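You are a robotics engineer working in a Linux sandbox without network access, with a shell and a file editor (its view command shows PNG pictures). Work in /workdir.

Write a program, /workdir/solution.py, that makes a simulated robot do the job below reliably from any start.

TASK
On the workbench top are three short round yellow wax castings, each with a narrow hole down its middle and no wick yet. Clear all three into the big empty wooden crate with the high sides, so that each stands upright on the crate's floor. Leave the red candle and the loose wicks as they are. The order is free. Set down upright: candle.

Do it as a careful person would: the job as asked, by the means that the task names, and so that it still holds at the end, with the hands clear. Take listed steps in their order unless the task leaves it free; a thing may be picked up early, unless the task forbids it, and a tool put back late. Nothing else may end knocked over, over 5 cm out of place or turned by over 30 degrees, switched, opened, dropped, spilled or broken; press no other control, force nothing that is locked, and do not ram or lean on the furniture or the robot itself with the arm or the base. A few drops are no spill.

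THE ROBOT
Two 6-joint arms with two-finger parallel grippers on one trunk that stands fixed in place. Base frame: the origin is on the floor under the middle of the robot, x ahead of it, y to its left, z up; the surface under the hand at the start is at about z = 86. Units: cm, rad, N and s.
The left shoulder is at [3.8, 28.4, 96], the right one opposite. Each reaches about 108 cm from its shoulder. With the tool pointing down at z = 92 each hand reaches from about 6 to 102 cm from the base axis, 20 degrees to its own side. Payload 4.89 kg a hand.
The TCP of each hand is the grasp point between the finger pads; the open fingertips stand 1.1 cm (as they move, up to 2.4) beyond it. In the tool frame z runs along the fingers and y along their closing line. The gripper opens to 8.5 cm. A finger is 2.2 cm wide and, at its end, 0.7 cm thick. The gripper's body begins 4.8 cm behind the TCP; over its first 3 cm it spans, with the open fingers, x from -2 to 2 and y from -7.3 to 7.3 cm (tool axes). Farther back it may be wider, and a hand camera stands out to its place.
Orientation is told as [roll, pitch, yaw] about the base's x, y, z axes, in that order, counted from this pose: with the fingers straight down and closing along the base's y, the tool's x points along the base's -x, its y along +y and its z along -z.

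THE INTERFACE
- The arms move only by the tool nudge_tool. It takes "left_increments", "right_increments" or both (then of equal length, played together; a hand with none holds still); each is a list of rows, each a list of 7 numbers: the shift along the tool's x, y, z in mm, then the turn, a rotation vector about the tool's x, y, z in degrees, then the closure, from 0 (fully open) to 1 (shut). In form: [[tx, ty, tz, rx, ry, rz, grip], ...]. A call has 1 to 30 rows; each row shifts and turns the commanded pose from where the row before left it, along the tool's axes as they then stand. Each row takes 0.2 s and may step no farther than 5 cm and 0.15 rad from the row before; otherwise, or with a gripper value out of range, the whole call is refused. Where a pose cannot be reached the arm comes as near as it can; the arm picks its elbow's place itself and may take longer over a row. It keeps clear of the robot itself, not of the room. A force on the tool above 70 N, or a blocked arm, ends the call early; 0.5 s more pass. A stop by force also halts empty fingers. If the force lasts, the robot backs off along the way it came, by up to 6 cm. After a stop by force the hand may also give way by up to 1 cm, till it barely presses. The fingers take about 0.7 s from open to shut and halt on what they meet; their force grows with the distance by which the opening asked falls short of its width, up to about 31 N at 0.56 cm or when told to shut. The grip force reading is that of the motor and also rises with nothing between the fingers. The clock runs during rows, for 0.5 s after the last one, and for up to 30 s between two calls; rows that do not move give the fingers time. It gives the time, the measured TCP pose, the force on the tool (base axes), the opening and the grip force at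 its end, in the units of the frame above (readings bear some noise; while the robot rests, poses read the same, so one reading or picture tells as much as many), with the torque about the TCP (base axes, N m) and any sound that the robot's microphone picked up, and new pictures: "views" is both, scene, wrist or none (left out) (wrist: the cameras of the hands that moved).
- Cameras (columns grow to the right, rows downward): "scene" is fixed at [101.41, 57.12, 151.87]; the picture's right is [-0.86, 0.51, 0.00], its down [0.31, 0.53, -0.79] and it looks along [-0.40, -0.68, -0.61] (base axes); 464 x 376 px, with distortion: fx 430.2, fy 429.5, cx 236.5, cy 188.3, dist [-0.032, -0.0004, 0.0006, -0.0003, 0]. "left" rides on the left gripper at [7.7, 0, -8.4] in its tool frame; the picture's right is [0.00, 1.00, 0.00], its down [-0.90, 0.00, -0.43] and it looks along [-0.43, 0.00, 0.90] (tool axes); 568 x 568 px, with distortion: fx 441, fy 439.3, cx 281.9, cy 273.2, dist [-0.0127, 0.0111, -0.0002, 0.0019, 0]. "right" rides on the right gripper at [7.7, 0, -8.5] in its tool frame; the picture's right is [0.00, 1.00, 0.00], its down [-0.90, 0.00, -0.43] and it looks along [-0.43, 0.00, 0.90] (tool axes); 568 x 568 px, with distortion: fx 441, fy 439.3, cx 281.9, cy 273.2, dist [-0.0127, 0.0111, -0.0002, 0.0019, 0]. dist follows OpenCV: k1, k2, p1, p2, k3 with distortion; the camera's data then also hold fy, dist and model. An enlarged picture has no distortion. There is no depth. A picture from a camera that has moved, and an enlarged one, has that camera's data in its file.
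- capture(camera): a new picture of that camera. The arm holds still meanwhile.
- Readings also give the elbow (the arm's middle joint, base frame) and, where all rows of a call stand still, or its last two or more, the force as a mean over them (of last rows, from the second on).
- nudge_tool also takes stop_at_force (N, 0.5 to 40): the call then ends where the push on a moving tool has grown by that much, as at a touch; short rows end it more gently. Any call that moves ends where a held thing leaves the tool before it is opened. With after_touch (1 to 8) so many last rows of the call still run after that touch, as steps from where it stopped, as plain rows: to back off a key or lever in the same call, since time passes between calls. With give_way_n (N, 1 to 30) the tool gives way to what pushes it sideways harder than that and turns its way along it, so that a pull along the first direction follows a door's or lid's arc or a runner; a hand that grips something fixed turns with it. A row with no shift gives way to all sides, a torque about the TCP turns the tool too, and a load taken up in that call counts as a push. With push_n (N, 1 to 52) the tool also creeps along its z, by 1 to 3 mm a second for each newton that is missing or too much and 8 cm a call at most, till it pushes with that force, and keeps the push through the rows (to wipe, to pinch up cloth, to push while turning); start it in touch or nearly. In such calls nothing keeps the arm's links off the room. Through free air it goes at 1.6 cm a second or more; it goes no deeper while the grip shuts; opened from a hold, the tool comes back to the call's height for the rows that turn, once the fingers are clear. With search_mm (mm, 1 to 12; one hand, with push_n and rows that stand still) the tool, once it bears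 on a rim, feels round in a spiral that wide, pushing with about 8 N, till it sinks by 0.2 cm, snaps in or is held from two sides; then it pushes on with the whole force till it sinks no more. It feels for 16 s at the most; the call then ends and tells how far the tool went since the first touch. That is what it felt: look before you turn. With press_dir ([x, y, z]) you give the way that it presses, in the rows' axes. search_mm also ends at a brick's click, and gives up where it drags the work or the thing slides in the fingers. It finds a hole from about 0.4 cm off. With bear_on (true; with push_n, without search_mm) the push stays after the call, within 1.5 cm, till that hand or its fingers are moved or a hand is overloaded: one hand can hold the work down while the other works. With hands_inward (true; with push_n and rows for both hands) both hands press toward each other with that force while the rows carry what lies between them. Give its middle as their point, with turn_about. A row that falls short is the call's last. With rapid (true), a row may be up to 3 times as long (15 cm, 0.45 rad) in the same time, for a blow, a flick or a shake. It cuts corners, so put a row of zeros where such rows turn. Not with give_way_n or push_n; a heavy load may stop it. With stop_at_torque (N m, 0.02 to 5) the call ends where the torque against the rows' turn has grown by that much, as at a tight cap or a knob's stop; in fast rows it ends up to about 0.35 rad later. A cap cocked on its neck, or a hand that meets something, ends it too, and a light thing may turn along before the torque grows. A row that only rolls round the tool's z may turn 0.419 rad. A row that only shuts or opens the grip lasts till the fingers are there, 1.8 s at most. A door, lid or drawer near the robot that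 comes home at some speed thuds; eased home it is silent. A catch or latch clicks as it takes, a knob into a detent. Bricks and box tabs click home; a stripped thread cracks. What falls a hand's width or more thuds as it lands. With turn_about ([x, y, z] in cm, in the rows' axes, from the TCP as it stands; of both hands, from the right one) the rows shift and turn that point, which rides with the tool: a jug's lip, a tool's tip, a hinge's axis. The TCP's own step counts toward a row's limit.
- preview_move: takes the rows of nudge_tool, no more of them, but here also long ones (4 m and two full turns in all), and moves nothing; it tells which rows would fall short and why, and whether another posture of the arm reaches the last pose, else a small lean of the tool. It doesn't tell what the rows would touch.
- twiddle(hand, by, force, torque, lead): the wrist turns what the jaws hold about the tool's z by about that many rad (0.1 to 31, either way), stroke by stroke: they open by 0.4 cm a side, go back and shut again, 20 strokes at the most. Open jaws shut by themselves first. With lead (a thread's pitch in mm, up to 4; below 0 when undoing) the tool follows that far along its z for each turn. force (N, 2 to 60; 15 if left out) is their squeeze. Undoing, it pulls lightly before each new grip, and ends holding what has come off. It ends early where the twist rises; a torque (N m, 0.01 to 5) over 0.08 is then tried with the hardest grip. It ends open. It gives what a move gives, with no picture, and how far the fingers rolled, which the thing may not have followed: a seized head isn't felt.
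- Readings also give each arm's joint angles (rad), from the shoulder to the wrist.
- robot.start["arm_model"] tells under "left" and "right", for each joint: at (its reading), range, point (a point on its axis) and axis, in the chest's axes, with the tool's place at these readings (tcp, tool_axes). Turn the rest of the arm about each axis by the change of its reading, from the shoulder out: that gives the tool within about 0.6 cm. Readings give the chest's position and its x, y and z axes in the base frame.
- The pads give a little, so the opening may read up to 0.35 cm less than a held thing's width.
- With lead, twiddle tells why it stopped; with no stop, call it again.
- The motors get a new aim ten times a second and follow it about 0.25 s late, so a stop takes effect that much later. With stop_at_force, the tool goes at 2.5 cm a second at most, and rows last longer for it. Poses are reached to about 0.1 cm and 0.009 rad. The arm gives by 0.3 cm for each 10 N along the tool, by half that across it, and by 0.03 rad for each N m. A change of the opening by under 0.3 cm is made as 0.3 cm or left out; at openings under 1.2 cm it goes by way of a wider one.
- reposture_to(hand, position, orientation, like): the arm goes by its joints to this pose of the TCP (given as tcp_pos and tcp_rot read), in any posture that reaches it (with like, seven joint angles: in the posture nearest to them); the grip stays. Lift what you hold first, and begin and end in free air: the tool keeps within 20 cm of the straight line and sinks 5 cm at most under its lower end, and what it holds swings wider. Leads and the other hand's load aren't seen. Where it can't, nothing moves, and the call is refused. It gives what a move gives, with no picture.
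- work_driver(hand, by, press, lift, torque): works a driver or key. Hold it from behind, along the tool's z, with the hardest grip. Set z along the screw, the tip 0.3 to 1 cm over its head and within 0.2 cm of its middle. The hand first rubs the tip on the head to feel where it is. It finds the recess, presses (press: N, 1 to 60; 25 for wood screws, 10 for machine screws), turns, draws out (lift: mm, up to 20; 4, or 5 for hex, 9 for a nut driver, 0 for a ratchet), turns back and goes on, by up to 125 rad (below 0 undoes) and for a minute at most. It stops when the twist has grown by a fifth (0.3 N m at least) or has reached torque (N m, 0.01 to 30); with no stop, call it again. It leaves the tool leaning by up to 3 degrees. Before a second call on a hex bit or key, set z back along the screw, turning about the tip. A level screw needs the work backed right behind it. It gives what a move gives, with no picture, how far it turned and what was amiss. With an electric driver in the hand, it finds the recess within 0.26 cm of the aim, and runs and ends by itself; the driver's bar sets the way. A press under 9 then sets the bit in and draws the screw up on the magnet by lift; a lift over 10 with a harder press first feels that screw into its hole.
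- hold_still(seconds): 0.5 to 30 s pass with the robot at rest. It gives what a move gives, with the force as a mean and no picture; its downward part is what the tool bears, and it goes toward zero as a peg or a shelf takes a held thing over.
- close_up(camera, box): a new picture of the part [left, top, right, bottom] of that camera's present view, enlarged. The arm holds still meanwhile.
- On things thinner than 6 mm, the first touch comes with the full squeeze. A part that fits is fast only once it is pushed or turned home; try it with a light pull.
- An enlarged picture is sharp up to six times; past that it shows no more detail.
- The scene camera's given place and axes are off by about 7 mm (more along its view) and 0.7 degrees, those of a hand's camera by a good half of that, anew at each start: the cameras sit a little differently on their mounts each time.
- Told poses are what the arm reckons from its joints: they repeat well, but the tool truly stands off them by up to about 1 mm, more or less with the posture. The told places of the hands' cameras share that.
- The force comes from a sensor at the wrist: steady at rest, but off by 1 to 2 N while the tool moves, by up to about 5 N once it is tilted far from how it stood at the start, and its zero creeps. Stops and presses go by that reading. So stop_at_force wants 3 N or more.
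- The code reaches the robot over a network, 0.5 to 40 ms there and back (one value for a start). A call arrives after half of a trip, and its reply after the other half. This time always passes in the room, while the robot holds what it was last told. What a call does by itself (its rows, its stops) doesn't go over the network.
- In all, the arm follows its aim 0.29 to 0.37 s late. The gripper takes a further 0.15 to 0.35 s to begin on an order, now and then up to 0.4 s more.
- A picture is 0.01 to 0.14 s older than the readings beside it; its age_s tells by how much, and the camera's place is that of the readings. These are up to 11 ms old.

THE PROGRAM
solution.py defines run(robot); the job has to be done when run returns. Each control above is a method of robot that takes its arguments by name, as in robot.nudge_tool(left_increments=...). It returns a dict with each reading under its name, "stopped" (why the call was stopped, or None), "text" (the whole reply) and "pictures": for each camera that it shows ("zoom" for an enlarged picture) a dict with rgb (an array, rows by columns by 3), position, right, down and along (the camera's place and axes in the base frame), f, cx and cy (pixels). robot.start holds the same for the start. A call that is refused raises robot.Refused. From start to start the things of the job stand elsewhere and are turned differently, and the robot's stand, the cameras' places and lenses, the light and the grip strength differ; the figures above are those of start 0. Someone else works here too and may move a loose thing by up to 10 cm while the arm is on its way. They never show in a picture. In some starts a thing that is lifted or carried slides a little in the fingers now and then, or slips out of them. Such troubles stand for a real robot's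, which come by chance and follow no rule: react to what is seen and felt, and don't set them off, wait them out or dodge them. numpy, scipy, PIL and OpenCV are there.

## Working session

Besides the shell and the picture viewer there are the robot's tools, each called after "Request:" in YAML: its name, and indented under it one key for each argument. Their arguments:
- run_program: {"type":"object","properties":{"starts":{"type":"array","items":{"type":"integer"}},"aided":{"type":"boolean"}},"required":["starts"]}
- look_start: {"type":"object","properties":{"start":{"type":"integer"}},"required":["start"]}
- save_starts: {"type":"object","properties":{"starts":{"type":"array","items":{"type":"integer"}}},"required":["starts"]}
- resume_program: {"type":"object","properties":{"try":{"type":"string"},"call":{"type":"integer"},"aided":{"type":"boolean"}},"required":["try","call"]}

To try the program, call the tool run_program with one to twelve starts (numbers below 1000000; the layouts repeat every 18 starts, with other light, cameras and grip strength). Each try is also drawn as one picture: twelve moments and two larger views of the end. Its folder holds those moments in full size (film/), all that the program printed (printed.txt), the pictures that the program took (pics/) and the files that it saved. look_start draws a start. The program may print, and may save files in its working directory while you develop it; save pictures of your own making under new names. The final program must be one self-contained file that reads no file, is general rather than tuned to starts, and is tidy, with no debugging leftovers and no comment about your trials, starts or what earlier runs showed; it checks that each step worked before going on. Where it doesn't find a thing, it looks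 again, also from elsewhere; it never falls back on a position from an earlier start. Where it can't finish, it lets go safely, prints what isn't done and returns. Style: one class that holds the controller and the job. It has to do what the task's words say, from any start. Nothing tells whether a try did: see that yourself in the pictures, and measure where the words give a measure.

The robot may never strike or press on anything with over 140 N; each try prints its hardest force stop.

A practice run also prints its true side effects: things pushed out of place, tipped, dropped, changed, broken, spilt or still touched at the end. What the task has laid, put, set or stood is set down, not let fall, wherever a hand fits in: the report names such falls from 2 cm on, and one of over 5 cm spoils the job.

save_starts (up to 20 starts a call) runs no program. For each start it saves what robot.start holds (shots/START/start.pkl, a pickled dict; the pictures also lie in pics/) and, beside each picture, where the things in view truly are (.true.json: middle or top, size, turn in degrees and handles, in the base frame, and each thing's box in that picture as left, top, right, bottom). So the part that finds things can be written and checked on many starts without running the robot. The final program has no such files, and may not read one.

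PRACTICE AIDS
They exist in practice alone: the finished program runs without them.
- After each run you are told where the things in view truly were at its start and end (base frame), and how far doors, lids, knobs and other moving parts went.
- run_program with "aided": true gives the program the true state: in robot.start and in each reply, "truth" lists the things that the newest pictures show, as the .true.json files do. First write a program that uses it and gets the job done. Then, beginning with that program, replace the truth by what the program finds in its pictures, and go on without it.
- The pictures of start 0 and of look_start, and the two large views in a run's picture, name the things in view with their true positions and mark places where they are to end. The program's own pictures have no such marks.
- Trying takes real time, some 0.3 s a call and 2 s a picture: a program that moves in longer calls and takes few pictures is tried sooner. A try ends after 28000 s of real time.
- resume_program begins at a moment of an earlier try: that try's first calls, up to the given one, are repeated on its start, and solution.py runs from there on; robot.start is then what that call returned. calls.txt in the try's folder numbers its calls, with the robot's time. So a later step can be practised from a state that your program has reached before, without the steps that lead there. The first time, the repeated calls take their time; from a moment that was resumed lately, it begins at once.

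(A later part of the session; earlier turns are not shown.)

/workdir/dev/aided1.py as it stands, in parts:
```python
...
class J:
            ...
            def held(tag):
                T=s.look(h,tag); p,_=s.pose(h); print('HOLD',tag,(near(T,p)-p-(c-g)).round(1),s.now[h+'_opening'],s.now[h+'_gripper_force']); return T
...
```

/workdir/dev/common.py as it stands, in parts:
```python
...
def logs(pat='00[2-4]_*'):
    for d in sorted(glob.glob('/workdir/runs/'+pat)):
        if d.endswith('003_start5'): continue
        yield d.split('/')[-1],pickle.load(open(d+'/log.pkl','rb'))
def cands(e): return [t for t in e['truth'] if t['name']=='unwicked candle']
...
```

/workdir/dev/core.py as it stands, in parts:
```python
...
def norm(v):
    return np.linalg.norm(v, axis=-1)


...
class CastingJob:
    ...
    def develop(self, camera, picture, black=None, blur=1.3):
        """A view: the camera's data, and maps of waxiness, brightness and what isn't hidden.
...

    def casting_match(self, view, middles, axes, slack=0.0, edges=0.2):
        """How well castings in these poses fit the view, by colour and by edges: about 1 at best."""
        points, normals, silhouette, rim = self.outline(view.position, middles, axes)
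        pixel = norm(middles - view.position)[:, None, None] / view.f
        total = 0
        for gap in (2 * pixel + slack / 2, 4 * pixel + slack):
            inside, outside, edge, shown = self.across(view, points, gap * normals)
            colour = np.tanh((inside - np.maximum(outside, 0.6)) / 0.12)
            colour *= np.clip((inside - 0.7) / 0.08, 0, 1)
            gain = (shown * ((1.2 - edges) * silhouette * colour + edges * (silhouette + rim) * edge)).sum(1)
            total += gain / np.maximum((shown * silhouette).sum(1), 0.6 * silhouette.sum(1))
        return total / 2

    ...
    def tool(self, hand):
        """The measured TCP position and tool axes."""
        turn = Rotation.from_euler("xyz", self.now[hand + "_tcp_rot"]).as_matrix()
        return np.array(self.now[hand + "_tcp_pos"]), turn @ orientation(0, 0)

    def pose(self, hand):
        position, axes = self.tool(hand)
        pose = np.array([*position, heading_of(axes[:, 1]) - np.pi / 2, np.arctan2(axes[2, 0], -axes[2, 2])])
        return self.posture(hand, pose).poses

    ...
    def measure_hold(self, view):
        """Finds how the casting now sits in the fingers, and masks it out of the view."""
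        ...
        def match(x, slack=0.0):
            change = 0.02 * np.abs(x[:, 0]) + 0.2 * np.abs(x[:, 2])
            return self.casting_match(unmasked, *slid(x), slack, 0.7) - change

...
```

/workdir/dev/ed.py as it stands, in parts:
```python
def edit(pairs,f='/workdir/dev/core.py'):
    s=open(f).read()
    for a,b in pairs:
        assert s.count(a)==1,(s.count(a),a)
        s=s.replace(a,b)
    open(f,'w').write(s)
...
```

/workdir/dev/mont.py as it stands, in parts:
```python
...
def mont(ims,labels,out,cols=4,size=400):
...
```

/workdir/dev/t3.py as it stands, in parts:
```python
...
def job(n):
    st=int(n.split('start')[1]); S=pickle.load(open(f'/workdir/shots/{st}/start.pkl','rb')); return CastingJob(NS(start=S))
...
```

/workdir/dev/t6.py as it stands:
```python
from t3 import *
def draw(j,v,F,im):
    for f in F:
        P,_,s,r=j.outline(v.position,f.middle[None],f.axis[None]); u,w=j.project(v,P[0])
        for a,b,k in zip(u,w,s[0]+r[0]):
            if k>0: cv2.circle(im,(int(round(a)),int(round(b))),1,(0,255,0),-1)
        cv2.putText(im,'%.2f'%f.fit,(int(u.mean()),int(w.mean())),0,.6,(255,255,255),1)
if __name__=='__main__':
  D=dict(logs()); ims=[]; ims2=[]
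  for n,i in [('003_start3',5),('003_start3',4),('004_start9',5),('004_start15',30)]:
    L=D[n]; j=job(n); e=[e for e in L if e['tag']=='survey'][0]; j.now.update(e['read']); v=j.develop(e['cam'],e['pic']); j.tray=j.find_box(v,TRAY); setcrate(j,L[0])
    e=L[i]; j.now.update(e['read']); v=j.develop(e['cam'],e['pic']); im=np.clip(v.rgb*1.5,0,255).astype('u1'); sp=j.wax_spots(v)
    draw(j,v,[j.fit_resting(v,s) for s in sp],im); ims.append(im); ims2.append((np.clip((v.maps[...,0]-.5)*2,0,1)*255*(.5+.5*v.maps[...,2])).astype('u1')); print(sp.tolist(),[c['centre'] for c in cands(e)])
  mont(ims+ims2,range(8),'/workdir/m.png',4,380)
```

```bash
cd /workdir/dev && sed -n 740,1020p core.py; cat wrap.txt; cat build.sh; cat t10.py t11.py
```

```text
        self.crate = self.tray = None
        for count, (x, y, distance) in enumerate(SCAN):
            if count >= 3 and self.crate and len(self.castings) + bool(self.held) >= COUNT:
                break
            wander = min(self.setbacks, 3) * self.random.uniform(-3, 3, 2)
            if self.aim(np.array([x + wander[0], y + wander[1], BENCH]), distance):
                self.look(boxes=True)
        if not self.crate:
            raise Trouble("the crate was not found")
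        if self.crate.share < 0.8 and self.aim(np.array([*self.crate.pose[:2], BENCH]), 44):
            self.look(boxes=True)
        self.surveyed = True

    def find_top(self, casting):
        """Points a fallen casting's axis at its dished end, from slanting close-ups."""
        evidence = DISH / 3 * stands(casting)
        for turn in range(4):
            if stands(casting):
                tilt, headings = 0.7, YAWS[:len(YAWS) // 3] + turn * 2.1
            else:
                tilt, headings = 0.6 - 0.08 * turn, heading_of(casting.axis) + turn * np.pi + [-0.3, 0, 0.3]
            if not self.aim(casting.middle, 25, tilt, np.array(headings), casting):
                continue
            view = self.look()
            if casting.gone:
                raise Trouble("the fallen casting has moved")
            centre = np.array(self.project(view, casting.middle))
            half = 4.2 * view.f / norm(casting.middle - view.position)
            box = np.clip([*(centre - half), *(centre + half)], 0, min(view.rgb.shape[:2]) - 1)
            picture = self.robot.close_up(camera=self.hand, box=[int(edge) for edge in box])["pictures"]["zoom"]
            depth = self.hole_depth(self.develop(self.hand, picture, view.black, 2.0), casting)
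            if depth is not None:
                facing = np.sign(casting.axis @ (view.position - casting.middle))
                evidence += facing * np.clip(depth - DISH / 2, -0.6 * DISH, 0.6 * DISH)
            if abs(evidence) > 0.75 * DISH:
                break
        casting.axis, casting.known = casting.axis * (1 if evidence >= 0 else -1), True

    # ------------------------------------------------------------------ planning

    def convenience(self, hand, poses):
        """Favours the working hand, little rolling and a slack arm; after setbacks, also chance."""
        posture = self.posture(hand, poses)
        roll = np.abs(posture.poses[:, 3] - self.pose(hand)[3])
        chance = 0.15 * min(self.setbacks, 4) * self.random.random(len(poses))
        return chance - 0.4 * (hand != self.hand) - 0.08 * roll - 0.02 * np.maximum(posture.strain + 6, 0)

    @staticmethod
    def grip_poses(middle, axis, yaw, lean, lift):
        """Poses with the pads a little above a casting's middle, and toward its top if it lies."""
        pads = middle + np.multiply.outer(lift, UP) + 0.6 * np.cross(np.cross(UP, axis), UP)
        return np.c_[pads - 0.42 * orientation(yaw, lean)[..., 2], yaw, lean]

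    def grips(self, casting):
        """Ways to take a casting, the best first."""
        heading = heading_of(casting.axis)
        if stands(casting):
            families = [(YAWS, 2 * RADIUS, (0.9, 1.4, 2.0))]
        else:
            families = [([heading + turn * np.pi / 2], HEIGHT if turn % 2 else 2 * RADIUS, (0.5, 0.9))
                        for turn in range(4)]
        grips = []
        for hand, (yaws, width, lifts), slack in product(HANDS, families, (2.1, 1.3)):
            yaw, lean, lift = combinations(yaws, LEANS, lifts)
            poses = self.grip_poses(casting.middle, casting.axis * (width < HEIGHT), yaw, lean, lift)
            leeway = self.leeway(hand, poses, [width + slack, width], casting)
            merit = (np.minimum(leeway, 1) + self.convenience(hand, poses) + 0.6 * slack
                     - 0.6 * lift - np.abs(lean - BEST_LEAN))
            for one_lean in np.unique(lean[leeway > 0.25]):
                best = np.where((lean == one_lean) & (leeway > 0.25), merit, -np.inf).argmax()
                grips.append(SimpleNamespace(casting=casting, hand=hand, pose=poses[best], width=width,
                                             opening=width + slack, merit=merit[best]))
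        return sorted(grips, key=lambda grip: -grip.merit)

    @staticmethod
    def hold_of(grip):
        """How a grip will hold its casting, in the tool frame."""
        axes = orientation(*grip.pose[3:])
        return SimpleNamespace(middle=(grip.casting.middle - grip.pose[:3]) @ axes * [1, 0, 1],
                               axis=grip.casting.axis @ axes, width=grip.width, opening=grip.opening,
                               origin=grip.casting.middle[:2])

    def crate_spots(self):
        x, y = combinations(np.linspace(-12, 12, 13), np.linspace(-6, 6, 7))
        pose = self.crate.pose
        return pose[:2] + np.outer(x, level(pose[2])[:2]) + np.outer(y, level(pose[2] + np.pi / 2)[:2])

    def bench_spots(self):
        """The roomiest places where the bench was seen to be bare."""
        x, y = combinations(np.arange(20, 90, 3), np.arange(24, 97, 3))
        spots = GRID_ORIGIN + np.c_[x, y, np.ones(len(x))]
        bare = ndimage.binary_erosion(self.empty[..., 0], iterations=3)[x, y] & (self.floor(spots) == BENCH)
        order = np.argsort(-np.minimum(self.room(spots[bare]), 9) + 0.03 * np.abs(spots[bare, 1]))
        return spots[bare][order[:80], :2]

    def plan_put(self, hand, hold, spots, upright=True):
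        """The best way to stand a held casting on one of these spots, or to lay it
        there so that it can then be stood up; None if there is none."""
        tilt = np.arccos(np.clip((orientation(0, LEANS) @ hold.axis)[:, 2], -1, 1))
        misfit = tilt if upright else np.abs(tilt - np.pi / 2)
        gap = self.room(np.c_[spots, np.full(len(spots), BENCH + 2)]) - (RADIUS if upright else HEIGHT / 2)
        spot, option, yaw = combinations(np.flatnonzero(gap > 0.8), np.flatnonzero(misfit < 0.22), YAWS[::2])
        if not len(spot):
            return None
        offset, axis = self.carried(hold, np.c_[np.zeros((len(yaw), 3)), yaw, LEANS[option]])
        middle = np.c_[spots[spot], self.floor(spots[spot]) + half_height(axis)]
        poses = np.c_[middle - offset, yaw, LEANS[option]]
        leeway = self.leeway(hand, poses, [hold.width, hold.opening])
        if not upright:
            lean = np.full(len(yaw), STANDING_UP)
            again = self.grip_poses(middle, axis, heading_of(axis), lean, 0.9)
            leeway = np.minimum(leeway, np.max([self.leeway(h, again, [6.0]) for h in HANDS], 0) - 0.4)
        merit = (np.minimum(leeway, 1.8) + 0.3 * np.minimum(gap[spot], 5) - 5 * misfit[option]
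                 + self.convenience(hand, poses) + 0.02 * np.minimum(norm(spots[spot] - hold.origin), 70))
        best = np.where(leeway > 0.25, merit, -np.inf).argmax()
        return poses[best] if leeway[best] > 0.25 else None

    def destinations(self):
        """Where a casting may go, in order: standing in the crate, standing on the bench, lying."""
        crate, bench = self.crate_spots(), self.bench_spots()
        return [(crate, True), (bench, True), (bench, False), (crate, False)]

    def plan_pick(self, castings):
        """The grip that brings one of these castings farthest toward standing in the crate."""
        grips = sorted((grip for c in castings for grip in self.grips(c)), key=lambda grip: -grip.merit)
        for rank, (spots, upright) in enumerate(self.destinations()):
            tried = set()
            for grip in grips:
                hold = self.hold_of(grip)
                kind = (grip.hand, *np.round(hold.axis, 2), *np.round(hold.middle))
                if kind in tried or (rank and grip.casting.axis[2] > 0.5):
                    continue
                tried.add(kind)
                others, self.castings = self.castings, [c for c in self.castings if c is not grip.casting]
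                pose = self.plan_put(grip.hand, hold, spots, upright)
                self.castings = others
                if pose is not None:
                    return grip
        return None

    # ----------------------------------------------------------------- the job

    def pick(self, grip):
        """Comes down on a casting in stages, looking at each, and grips it if it has stayed put."""
        casting = grip.casting
        self.work_with(grip.hand)
        self.rise()
        self.jaws(grip.opening)
        planned, grip.pose = casting.middle, self.posture(grip.hand, grip.pose).poses
        hover = raised(grip.pose, 11.5)
        hover[:3] += 13 * np.sin(grip.pose[4]) * level(grip.pose[3])
        self.travel(self.aloft(grip.hand, hover))
        for height in (RISE - 1, 0, None):
            self.look()
            shift = casting.middle - planned
            planned, grip.pose[:3] = casting.middle, grip.pose[:3] + shift
            if casting.gone or norm(shift) > 1 or self.leeway(grip.hand, grip.pose[None], [grip.opening], casting) < 0.1:
                return self.rise()
            if height:
                self.travel(raised(grip.pose, height))
            elif height == 0 and self.follow([grip.pose], 1.0, stop_at_force=6):
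                raise Trouble("the fingers met something on the way down")
        grip.pose = self.pose(grip.hand)
        self.jaws(0)
        if abs(self.now[grip.hand + "_opening"] - grip.width) > 0.5:
            self.jaws(grip.opening)
            raise Trouble("the fingers did not close on the casting")
        self.held = self.hold_of(grip)
        self.castings = [other for other in self.castings if other is not casting]

    def plan_delivery(self):
        for spots, upright in self.destinations():
            pose = self.plan_put(self.hand, self.held, spots, upright)
            if pose is not None:
                return pose
        raise Trouble("no free place for the casting was found")

    def deliver(self):
        """Lifts the held casting and takes it to its place, or back if it has slid to the fingertips."""
        self.rise()
        self.look()
        pose = self.pose(self.hand)
        middle, axis = self.carried(self.held, pose)
        if pose[2] - middle[2] > 3.3 and norm(middle[:2] - self.held.origin) < 5 and self.regrips < 3:
            back = self.plan_put(self.hand, self.held, self.held.origin[None], axis[2] > 0.5)
            if back is not None:
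                self.regrips += 1
                return self.set_down(back)
        self.travel(self.aloft(self.hand, self.plan_delivery()))
        view = self.look()
        crate = self.fit_box(view, CRATE, self.crate.pose, 0.2)
        if crate.share > 0.25 and (crate.fit < 0.55 or norm(crate.pose[:2] - self.crate.pose[:2]) > 1.5):
            raise Trouble("the crate is not where it was")
        self.set_down(self.plan_delivery())

    def set_down(self, pose):
        """Lowers the held casting until it bears, lets go, and looks whether it stays."""
        self.travel(raised(pose, 3.5))
        goal = raised(self.posture(self.hand, pose).poses, -1.5)
        for _ in range(3):
            touched = self.follow([goal], 0.3, stop_at_force=4)
            self.look()
            middle, axis = self.carried(self.held, self.pose(self.hand))
            gap = middle[2] - half_height(axis) - self.floor(middle[None])[0]
            if touched and gap < 1.2:
                break
        else:
            raise Trouble("the casting did not come to rest on the floor")
        opening, self.held = self.held.opening, None
        self.jaws(opening)
        axis = np.sign(axis[2]) * UP if abs(axis[2]) > 0.5 else unit(axis * [1, 1, 0])
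        middle[2] = self.floor(middle[None])[0] + half_height(axis)
        placed = bool(axis[2] > 0.5 and self.outside(self.crate, middle) < 0)
        casting = self.remember(middle, axis, True, placed)
        self.rise()
        self.look()
        if casting.gone:
            self.upset = True
            raise Trouble("the casting did not stay as it was set down")
        if placed:
            self.setbacks = self.regrips = 0

    def step(self):
        """Does the next thing that needs doing; tells whether the job is done."""
        placed = [casting for casting in self.castings if casting.placed]
        loose = [casting for casting in self.castings if not casting.placed]
        if not self.surveyed:
            self.survey()
        elif self.held:
            self.deliver()
        elif len(placed) >= COUNT:
            return self.confirm(placed)
        elif not loose:
            raise Trouble("a casting is missing")
        elif any(not casting.known for casting in loose):
            self.find_top(next(casting for casting in loose if not casting.known))
        else:
            grip = self.plan_pick(loose)
            if not grip:
                raise Trouble("no safe grip was found")
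            self.pick(grip)
        return False

    def confirm(self, placed):
        """Tells whether all castings are seen standing in the crate, with the hands clear."""
        began = self.now["clock"]
        for point in [np.mean([c.middle for c in placed], 0)] + [c.middle for c in placed]:
            if any(c.seen <= began for c in placed) and self.aim(point, 36):
                self.look()
        return all(c.seen > began and not c.gone for c in placed)

    def let_go(self):
        """Leaves a held casting on the first thing under it and takes the hand away."""
        if self.held:
            pose = self.pose(self.hand)
            self.follow([raised(pose, BENCH + 2.6 - pose[2])], 0.4, stop_at_force=4)
            opening, self.held = self.held.opening, None
            self.jaws(opening)
        if self.hand:
            self.rise()

    def run(self):
        for _ in range(STEPS):
            try:
                if self.step():
                    print("All three castings stand upright in the crate.")
                    return
            except (Trouble, self.robot.Refused) as trouble:
                print(f"Looking again: {trouble}.")
                self.surveyed = False
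                self.setbacks += 1
                if self.setbacks > PATIENCE:
                    break
        with suppress(Trouble, self.robot.Refused):
            self.let_go()
        standing = sum(c.axis[2] > 0.5 and self.outside(self.crate, c.middle) < 0 for c in self.castings if self.crate)
        print(f"Not done: {COUNT - standing} of the {COUNT} castings not set upright in the crate.")


def run(robot):
    CastingJob(robot).run()


# ---- development logging (not part of the final program)
import pickle, builtins, traceback, time
LOGF = open('log.txt', 'w'); PICS = []
def log(*a): builtins.print(*a, file=LOGF, flush=True)
def print(*a): log('PRINT', *a); builtins.print(*a)
def r1(x, n=1): return np.round(np.asarray(x, float), n).tolist()
def pp(p): return r1(p[:3]) + r1(np.degrees(p[3:]), 0)
class Dev(CastingJob):
    def follow(s, w, step=4.0, **o):
        try: return super().follow(w, step, **o)
        finally:
            h = s.hand; log('  go', h, pp(np.array(w)[-1]), 'at', pp(s.pose(h)), 'F', r1(s.now[h+'_contact_force']), 'op', s.now[h+'_opening'], s.now['stopped'] or '', s.now.get('sound') or '', 't', s.now['clock'])
    def jaws(s, w):
        super().jaws(w); log('  jaws', round(w, 1), s.now[s.hand+'_opening'], s.now[s.hand+'_gripper_force'], r1(s.now[s.hand+'_contact_force']))
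    def develop(s, cam, pic, *a):
        PICS.append(dict(tag=getattr(s, 'doing', ''), cam=cam, pic=pic, truth=s.now.get('truth'), read={k: v for k, v in s.now.items() if k.startswith(('left', 'right', 'clock'))}))
        return super().develop(cam, pic, *a)
    def look(s, boxes=False):
        v = super().look(boxes)
        log(' LOOK', len(PICS)-1, [(r1(c.middle), r1(c.axis), 'KP'[c.placed] if c.known else '?', '*' if c.seen == s.now['clock'] else '') for c in s.castings],
            ('held', r1(s.held.middle), r1(s.held.axis, 2)) if s.held else '', [(r1(b.pose[:2]), round(np.degrees(b.pose[2])), r1([b.fit, b.share], 2)) for b in (s.crate, s.tray) if b] if boxes else '')
        if s.now.get('truth'): log('   truth', [(t['centre'], t['tilt']) for t in s.now['truth'] if t['name'] == 'unwicked candle'])
        return v
    def fit_box(s, v, shape, start, shift):
        b = super().fit_box(v, shape, start, shift)
        if shift < .3: log('  cratecheck', r1(b.pose - start, 2), r1([b.fit, b.share], 2))
        return b
    def hole_depth(s, v, c):
        d = super().hole_depth(v, c); log('  DEPTH', len(PICS)-1, d, 'facing', np.sign(c.axis @ (v.position - c.middle))); return d
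    def pick(s, g):
        log('PICK', g.hand, pp(g.pose), round(g.opening, 1), 'merit', round(g.merit, 2), 'leeway', r1(s.leeway(g.hand, g.pose[None], [g.opening, g.width], g.casting), 2)); s.doing = 'pick'; return super().pick(g)
    def deliver(s): log('DELIVER'); s.doing = 'deliver'; return super().deliver()
    def set_down(s, p): log('SET', pp(p), 'leeway', r1(s.leeway(s.hand, p[None], [s.held.opening, s.held.width]), 2)); s.doing = 'set'; return super().set_down(p)
    def survey(s): log('SURVEY'); s.doing = 'survey'; return super().survey()
    def find_top(s, c): log('FINDTOP', r1(c.middle), r1(c.axis)); s.doing = 'top'; super().find_top(c); log('  top ->', r1(c.axis))
    def confirm(s, p): log('CONFIRM'); s.doing = 'confirm'; return super().confirm(p)
#EXTRA
def run(robot):
    j = Dev(robot); t = time.process_time()
    try: j.run()
    except Exception: log(traceback.format_exc()); raise
    finally:
        log('END clock', j.now['clock'], 'cpu', round(time.process_time() - t)); pickle.dump(PICS, open('log.pkl', 'wb'))
#!/bin/sh
# usage: build.sh [extra.txt]  -> dev solution;  build.sh final -> core only
cd /workdir/dev
if [ "$1" = final ]; then cp core.py ../solution.py; exit; fi
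python3 - "$1" <<'P'
import sys
w=open('wrap.txt').read()
if sys.argv[1]: w=w.replace('#EXTRA',open(sys.argv[1]).read())
open('../solution.py','w').write(open('core.py').read()+w)
P
from t3 import *
from t6 import draw
A=pickle.load(open('/workdir/runs/006_start0/log.pkl','rb')); B=pickle.load(open('/workdir/runs/006_start8/log.pkl','rb')); ims=[];ims2=[]
for st,e,lean in(('0',A[7],45),('0',A[11],45),('8',B[6],30),('8',B[10],30)):
    j=job('start'+st); j.now.update(e['read']); h=j.hand=e['cam']; v=j.develop(h,e['pic']); R=orientation(0,np.radians(lean))
    j.held=NS(middle=np.array([0,0,.42])-.9*R[2],axis=R[2]); ims2.append((np.clip((v.maps[...,0]-.5)*2,0,1)*255*(.5+.5*v.maps[...,2])+40*(1-v.maps[...,2])).astype('u1'))
    p,X=j.tool(h); m0,a0=p+X@j.held.middle,X@j.held.axis; f0=j.casting_match(v,m0[None],a0[None])[0]; j.measure_hold(j.develop(h,e['pic'])); m,a=p+X@j.held.middle,X@j.held.axis
    im=np.clip(v.rgb*1.5,0,255).astype('u1'); draw(j,v,[NS(middle=m,axis=a,fit=j.casting_match(v,m[None],a[None])[0])],im); ims.append(im); print(f0,j.held)
mont(ims+ims2,range(8),'/workdir/m.png',4,380)
from t3 import *
from multiprocessing import Pool
def one(a):
    n,L=a; j=job(n); out=[]
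    for i,e in enumerate(L):
        if e['cam']=='scene': continue
        j.now.update(e['read']); h=j.hand=e['cam']
        if not 3.2<j.now[h+'_opening']<4.2: continue
        p,X=j.tool(h); c=min(cands(e),key=lambda c:norm(c['centre']-p)); c0=np.array(c['centre'])
        if norm(c0-p)>6: continue
        if e['tag']=='gripped': nominal=(c0-p)@X*[1,0,1]; continue
        j.held=NS(middle=nominal,axis=X[2]); j.measure_hold(j.develop(h,e['pic'])); m=p+X@j.held.middle
        out.append([*(m-c0),np.degrees(np.arccos((X@j.held.axis)[2])),c['tilt'],p[2]-c0[2]])
    return n,np.array(out)
with Pool(2) as P:
    for n,o in P.map(one,list(logs())): print(n,len(o),'dz',o[:,2].min().round(2),o[:,2].max().round(2),'dxy',norm(o[:,:2]).max().round(2),'tilt err',np.abs(o[:,3]-o[:,4]).max().round(),'slid',o[o[:,5]>2][:,[5,2,3,4]].round(1).tolist()[:3])
```

```bash
cd /workdir/dev && cat t3.py t6.py common.py ed.py v.py; time python3 t11.py; python3 t10.py
```

```text
from common import *
import time
from types import SimpleNamespace as NS
from core import *
def job(n):
    st=int(n.split('start')[1]); S=pickle.load(open(f'/workdir/shots/{st}/start.pkl','rb')); return CastingJob(NS(start=S))
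def setcrate(j,e):
    c=crate(e)
    if c: j.crate=NS(shape=CRATE,pose=np.array([*c['top'][:2],np.radians(c['yaw'])]))
if __name__=='__main__':
  ims=[]
  for n,L in logs():
    j=job(n); out=[]
    for tag in('survey','hover','pre','around','placed'):
        E=[]
        for e in L:
            if e['tag']!=tag: continue
            j.now.update(e['read']); h=e['cam']; v=j.develop(h,e['pic']); tcp,R=j.tool(h)
            c=min([np.array(t['centre']) for t in cands(e) if t['tilt']<10],key=lambda c:np.linalg.norm(c-tcp-[0,0,-1]-({'hover':13,'pre':5}.get(tag,0))*R[:,2]))-[0,0,.025]
            x,sc=j.climb(lambda x:j.casting_match(v,x,np.tile(UP,(len(x),1))),c,[.2,.2,.3],12)
            E.append([(x-c)@v.right,(x-c)@v.down,(x-c)@v.along,sc])
        out.append('%5.2f %5.2f %5.2f|%.2f'%(*np.mean(E,0)[:3],np.min(E,0)[3]))
    print(n[4:].ljust(8),'  '.join(out))
    if n in('004_start9','004_start12'):
        for tag in('survey','around','gripped','high'):
            e=[e for e in L if e['tag']==tag][0]; j.now.update(e['read']); v=j.develop(e['cam'],e['pic']); im=np.clip(v.rgb*1.5,0,255).astype('u1'); im[...,2][v.maps[...,2]<.5]+=70; ims.append(im)
  mont(ims,range(8),'/workdir/m.png',4,350)
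from t3 import *
def draw(j,v,F,im):
    for f in F:
        P,_,s,r=j.outline(v.position,f.middle[None],f.axis[None]); u,w=j.project(v,P[0])
        for a,b,k in zip(u,w,s[0]+r[0]):
            if k>0: cv2.circle(im,(int(round(a)),int(round(b))),1,(0,255,0),-1)
        cv2.putText(im,'%.2f'%f.fit,(int(u.mean()),int(w.mean())),0,.6,(255,255,255),1)
if __name__=='__main__':
  D=dict(logs()); ims=[]; ims2=[]
  for n,i in [('003_start3',5),('003_start3',4),('004_start9',5),('004_start15',30)]:
    L=D[n]; j=job(n); e=[e for e in L if e['tag']=='survey'][0]; j.now.update(e['read']); v=j.develop(e['cam'],e['pic']); j.tray=j.find_box(v,TRAY); setcrate(j,L[0])
    e=L[i]; j.now.update(e['read']); v=j.develop(e['cam'],e['pic']); im=np.clip(v.rgb*1.5,0,255).astype('u1'); sp=j.wax_spots(v)
    draw(j,v,[j.fit_resting(v,s) for s in sp],im); ims.append(im); ims2.append((np.clip((v.maps[...,0]-.5)*2,0,1)*255*(.5+.5*v.maps[...,2])).astype('u1')); print(sp.tolist(),[c['centre'] for c in cands(e)])
  mont(ims+ims2,range(8),'/workdir/m.png',4,380)
import pickle,glob,cv2,numpy as np,sys
sys.path.insert(0,'/workdir/dev'); sys.path.insert(0,'/workdir')
from mont import mont
def proj(p,P):
    P=np.asarray(P,float)-p['position']
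    zz=P@p['along'];x=P@p['right']/zz;y=P@p['down']/zz
    k1,k2,p1,p2,k3=p['dist'];r2=x*x+y*y;f=1+k1*r2+k2*r2*r2
    return np.stack([p['f']*(x*f+2*p1*x*y+p2*(r2+2*x*x))+p['cx'],p['fy']*(y*f+p1*(r2+2*y*y)+2*p2*x*y)+p['cy']],-1)
def logs(pat='00[2-4]_*'):
    for d in sorted(glob.glob('/workdir/runs/'+pat)):
        if d.endswith('003_start5'): continue
        yield d.split('/')[-1],pickle.load(open(d+'/log.pkl','rb'))
def cands(e): return [t for t in e['truth'] if t['name']=='unwicked candle']
def crate(e):
    c=[t for t in e['truth'] if t['name']=='wax crate' and 'top' in t]
    return c[0] if c else None
def edit(pairs,f='/workdir/dev/core.py'):
    s=open(f).read()
    for a,b in pairs:
        assert s.count(a)==1,(s.count(a),a)
        s=s.replace(a,b)
    open(f,'w').write(s)
def swap(a,b,new,f='/workdir/dev/core.py'):
    s=open(f).read(); i=s.index(a); k=s.index(b,i); open(f,'w').write(s[:i]+new+s[k:])
# usage: v.py RUN idx,idx,... [size]
from common import *
L=pickle.load(open('/workdir/runs/'+sys.argv[1]+'/log.pkl','rb')); I=[int(x) for x in sys.argv[2].split(',')]
mont([np.clip(L[i]['pic']['rgb']*1.4,0,255).astype('u1') for i in I],[f"{i} {L[i]['tag']}" for i in I],'/workdir/m.png',4,int(sys.argv[3]) if len(sys.argv)>3 else 380)
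002_start0 7 dz -0.06 2.18 dxy 0.78 tilt err 23.0 slid [[3.8, 2.2, 0.1, 0.0], [4.7, -0.0, 0.5, 2.0], [4.0, 0.0, 1.2, 0.0]]
003_start1 15 dz -0.04 0.21 dxy 0.14 tilt err 1.0 slid []
003_start2 15 dz -0.11 0.29 dxy 0.11 tilt err 1.0 slid []
003_start3 15 dz -0.12 0.2 dxy 0.18 tilt err 3.0 slid []
003_start4 15 dz -0.05 0.23 dxy 0.22 tilt err 3.0 slid []
003_start6 7 dz -0.18 0.09 dxy 0.12 tilt err 4.0 slid [[4.6, -0.2, 0.8, 2.0], [4.6, 0.0, 5.0, 1.0]]
004_start0 12 dz -0.13 0.34 dxy 1.02 tilt err 24.0 slid []
004_start10 12 dz 0.03 0.2 dxy 0.74 tilt err 21.0 slid []
004_start12 12 dz -0.8 0.04 dxy 0.86 tilt err 21.0 slid [[2.2, -0.3, 5.0, 4.0], [2.2, -0.4, 6.2, 5.0], [2.3, 0.0, 2.9, 4.0]]
004_start15 12 dz -0.35 0.24 dxy 0.66 tilt err 24.0 slid [[2.3, -0.2, 6.5, 6.0], [2.4, 0.0, 5.3, 5.0]]
004_start6 12 dz -0.06 0.33 dxy 0.91 tilt err 24.0 slid [[2.5, 0.3, 21.9, 1.0], [2.8, 0.3, 0.1, 1.0], [2.8, 0.3, 0.0, 1.0]]
004_start7 12 dz -0.15 0.35 dxy 0.76 tilt err 22.0 slid []
004_start8 12 dz 0.05 0.28 dxy 0.75 tilt err 21.0 slid []
004_start9 12 dz -0.1 0.22 dxy 0.7 tilt err 20.0 slid []
0.45957118076457026 namespace(middle=array([-7.59470685e-01,  1.28376509e-04,  8.05646339e-01]), axis=array([ 7.90680036e-01, -2.53600682e-17, -6.12229598e-01]))
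0.5369650983376975 namespace(middle=array([-8.66632114e-01, -1.53520865e-04,  8.85689072e-01]), axis=array([ 8.01291719e-01, -1.26916276e-17, -5.98273834e-01]))
0.4925333303052339 namespace(middle=array([-1.07330530e+00, -9.05886318e-16,  7.15316814e-01]), axis=array([ 7.69041338e-01, -6.92781782e-18, -6.39199047e-01]))
0.15679128883666268 namespace(middle=array([-1.82526912e-01, -6.05208984e-05,  1.28304943e+00]), axis=array([ 4.57925652e-01, -2.83281375e-17, -8.88990493e-01]))
real	0m15.275s
user	0m22.274s
sys	0m5.088s
```

View /workdir/m.png

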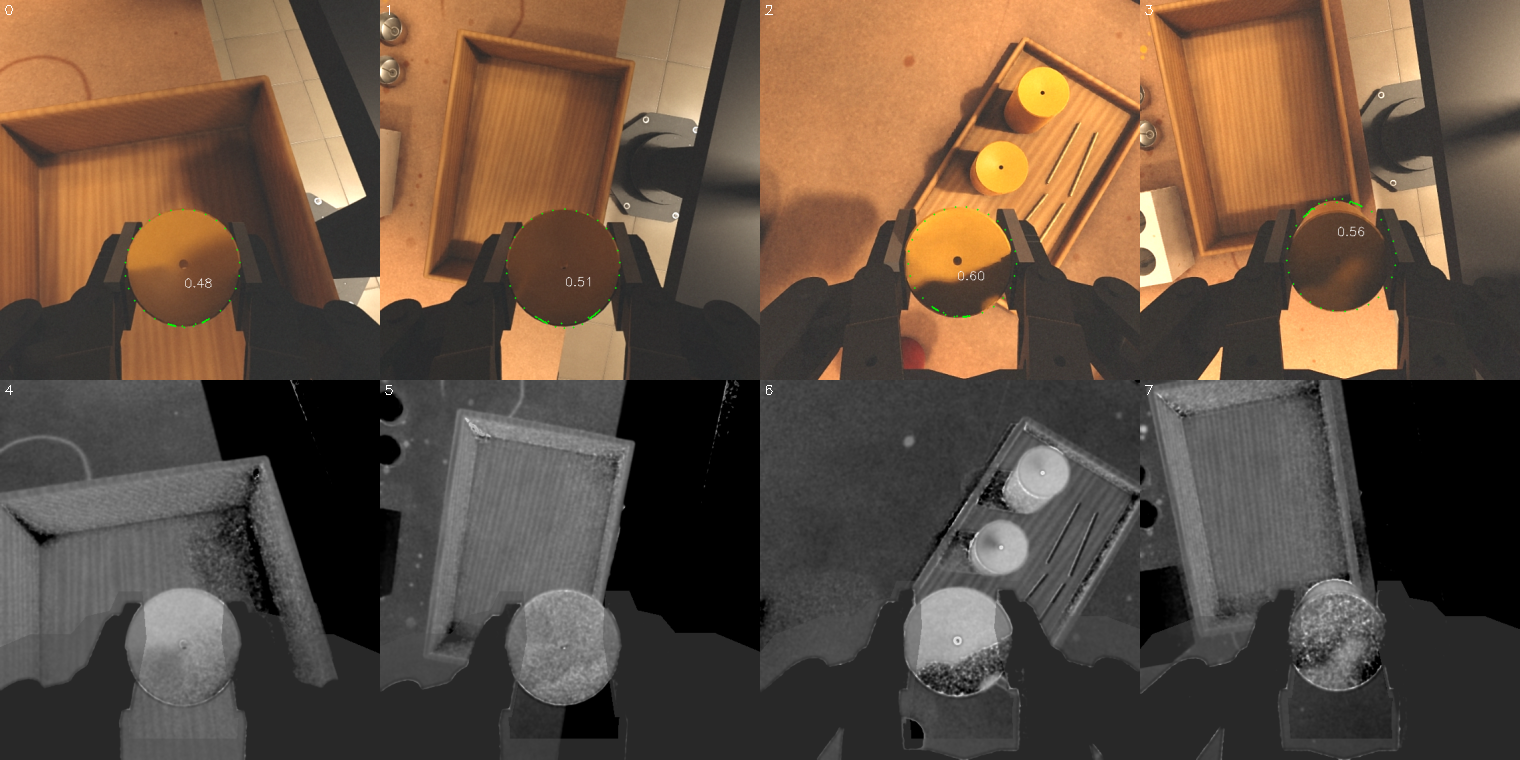

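```bash
cd /workdir/dev && cat > t12.py <<'E'
from t3 import *
from t6 import draw
ims=[];lab=[]
for n,L in logs():
    j=job(n); k=0
    for i,e in enumerate(L):
        if e['cam']=='scene': continue
        j.now.update(e['read']); h=j.hand=e['cam']
        if not 3.2<j.now[h+'_opening']<4.2: continue
        p,X=j.tool(h); c=min(cands(e),key=lambda c:norm(c['centre']-p)); c0=np.array(c['centre'])
        if norm(c0-p)>6: continue
        if e['tag']=='gripped': nominal=(c0-p)@X*[1,0,1]; continue
        j.held=NS(middle=nominal,axis=X[2]); v=j.develop(h,e['pic']); j.measure_hold(j.develop(h,e['pic'])); m=p+X@j.held.middle; a=X@j.held.axis
        t=np.degrees(np.arccos(a[2]))
        if (abs(t-c['tilt'])>10 or abs(m[2]-c0[2])>.6) and k<1:
            k+=1; im=np.clip(v.rgb*1.5,0,255).astype('u1'); draw(j,v,[NS(middle=m,axis=a,fit=0)],im); ims.append(cv2.resize(im[230:530,130:430],(600,600))); lab.append(f"{n} {i} {t:.0f} {m[2]-c0[2]:.1f} lean {np.degrees(j.pose(h)[4]):.0f}")
mont(ims[:8],lab[:8],'/workdir/m.png',4,380)
E
python3 t12.py
```

```text
(no output)
```

View /workdir/m.png

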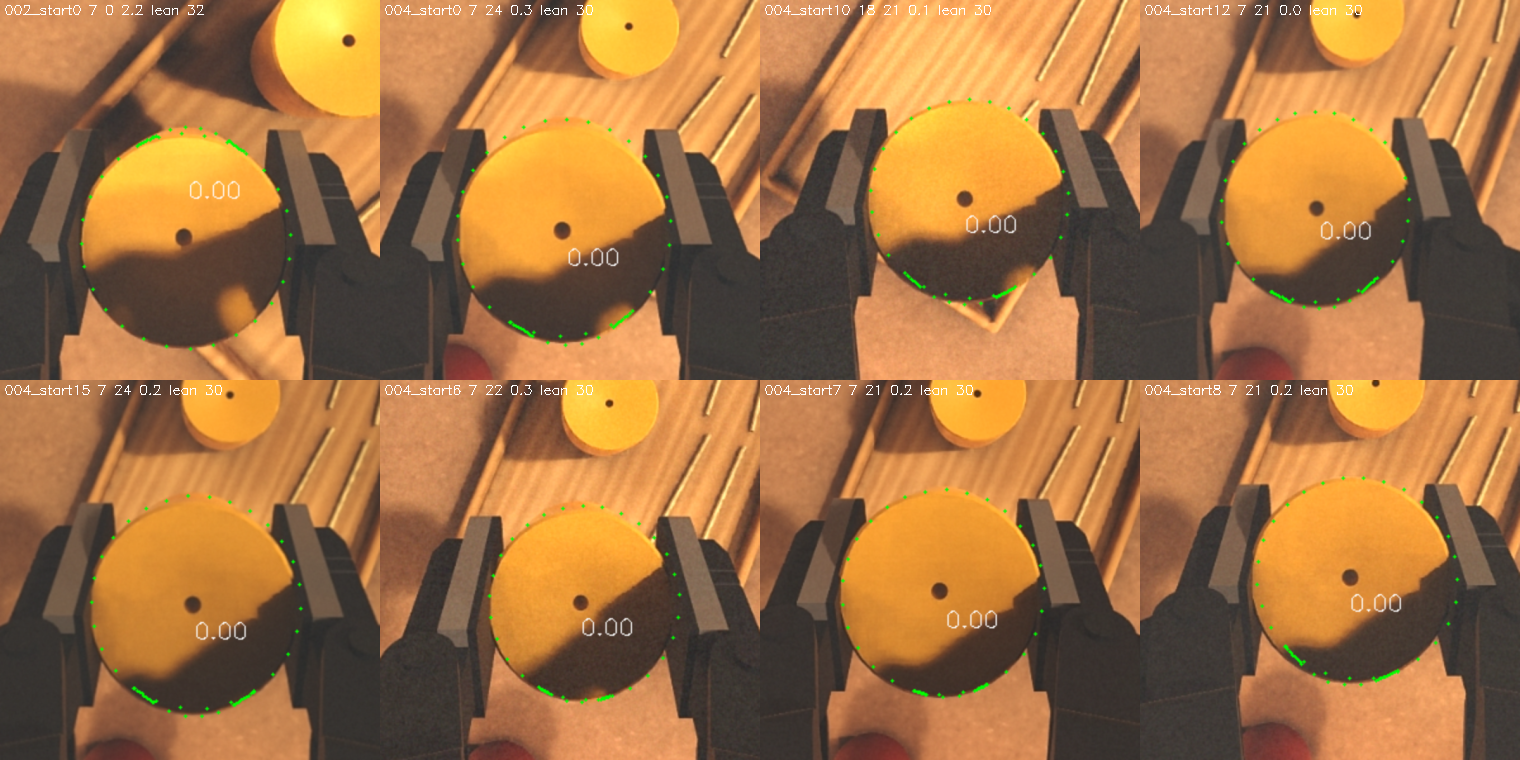

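```bash
cd /workdir/dev && python3 - <<'E'
from ed import *
edit([('''    def casting_match(self, view, middles, axes, slack=0.0, edges=0.2):
        """How well castings in these poses fit the view, by colour and by edges: about 1 at best."""''',
'''    def casting_match(self, view, middles, axes, slack=0.0, weights=(1.0, 0.2, 0.2)):
        """How well castings in these poses fit the view: about 1 at best. The weights are
        those of the colour and the edge along the silhouette, and of the rim inside it."""'''),
('''            gain = (shown * ((1.2 - edges) * silhouette * colour + edges * (silhouette + rim) * edge)).sum(1)
''','''            gain = (shown * np.tensordot(weights, [silhouette * colour, silhouette * edge, rim * edge], 1)).sum(1)
'''),
('''slack, 0.7) - change''','''slack, (0.5, 0.7, 0)) - change''')])
E
python3 t11.py; python3 t10.py; python3 t12.py
```

```text
002_start0 7 dz -0.04 2.29 dxy 0.32 tilt err 8.0 slid [[3.8, 2.3, 7.9, 0.0], [4.7, 0.0, 0.9, 2.0], [4.0, 0.0, 2.2, 0.0]]
003_start1 15 dz -0.07 0.21 dxy 0.32 tilt err 8.0 slid []
003_start2 15 dz -0.12 0.25 dxy 0.27 tilt err 6.0 slid []
003_start3 15 dz -0.07 0.18 dxy 0.35 tilt err 9.0 slid []
003_start4 15 dz -0.05 0.17 dxy 0.22 tilt err 7.0 slid []
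003_start6 7 dz -0.09 0.21 dxy 0.31 tilt err 8.0 slid [[4.6, 0.1, 3.9, 2.0], [4.6, 0.0, 5.1, 1.0]]
004_start0 12 dz -0.24 0.22 dxy 0.36 tilt err 7.0 slid []
004_start10 12 dz -0.15 0.15 dxy 0.15 tilt err 5.0 slid []
004_start12 12 dz -0.79 -0.06 dxy 0.43 tilt err 6.0 slid [[2.2, -0.2, 4.4, 4.0], [2.2, -0.4, 6.3, 5.0], [2.3, -0.1, 4.2, 4.0]]
004_start15 12 dz -0.37 0.85 dxy 0.37 tilt err 7.0 slid [[2.3, 0.9, 0.9, 6.0], [2.4, 0.0, 5.2, 5.0]]
004_start6 12 dz -0.05 0.32 dxy 0.33 tilt err 8.0 slid [[2.5, -0.0, 4.8, 1.0], [2.8, 0.3, 5.0, 1.0], [2.8, 0.2, 3.3, 1.0]]
004_start7 12 dz -0.11 0.4 dxy 0.16 tilt err 6.0 slid []
004_start8 12 dz 0.08 0.36 dxy 0.17 tilt err 4.0 slid []
004_start9 12 dz -0.13 0.08 dxy 0.22 tilt err 7.0 slid []
0.45957118076457026 namespace(middle=array([-6.22259161e-01,  2.53055783e-06,  1.06797009e+00]), axis=array([ 7.07934824e-01, -2.59902950e-17, -7.06277767e-01]))
0.5369650983376975 namespace(middle=array([-7.28520379e-01,  3.23376959e-04,  1.20597153e+00]), axis=array([ 7.12042462e-01, -1.76924561e-17, -7.02136406e-01]))
0.4925333303052339 namespace(middle=array([-6.04399432e-01, -4.36355676e-15,  1.16019520e+00]), axis=array([ 5.54406335e-01, -5.18497487e-18, -8.32246127e-01]))
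0.15679128883666268 namespace(middle=array([-2.09061842e-01,  4.19725161e-05,  1.29660636e+00]), axis=array([ 4.59152833e-01, -2.41654112e-17, -8.88357291e-01]))
```

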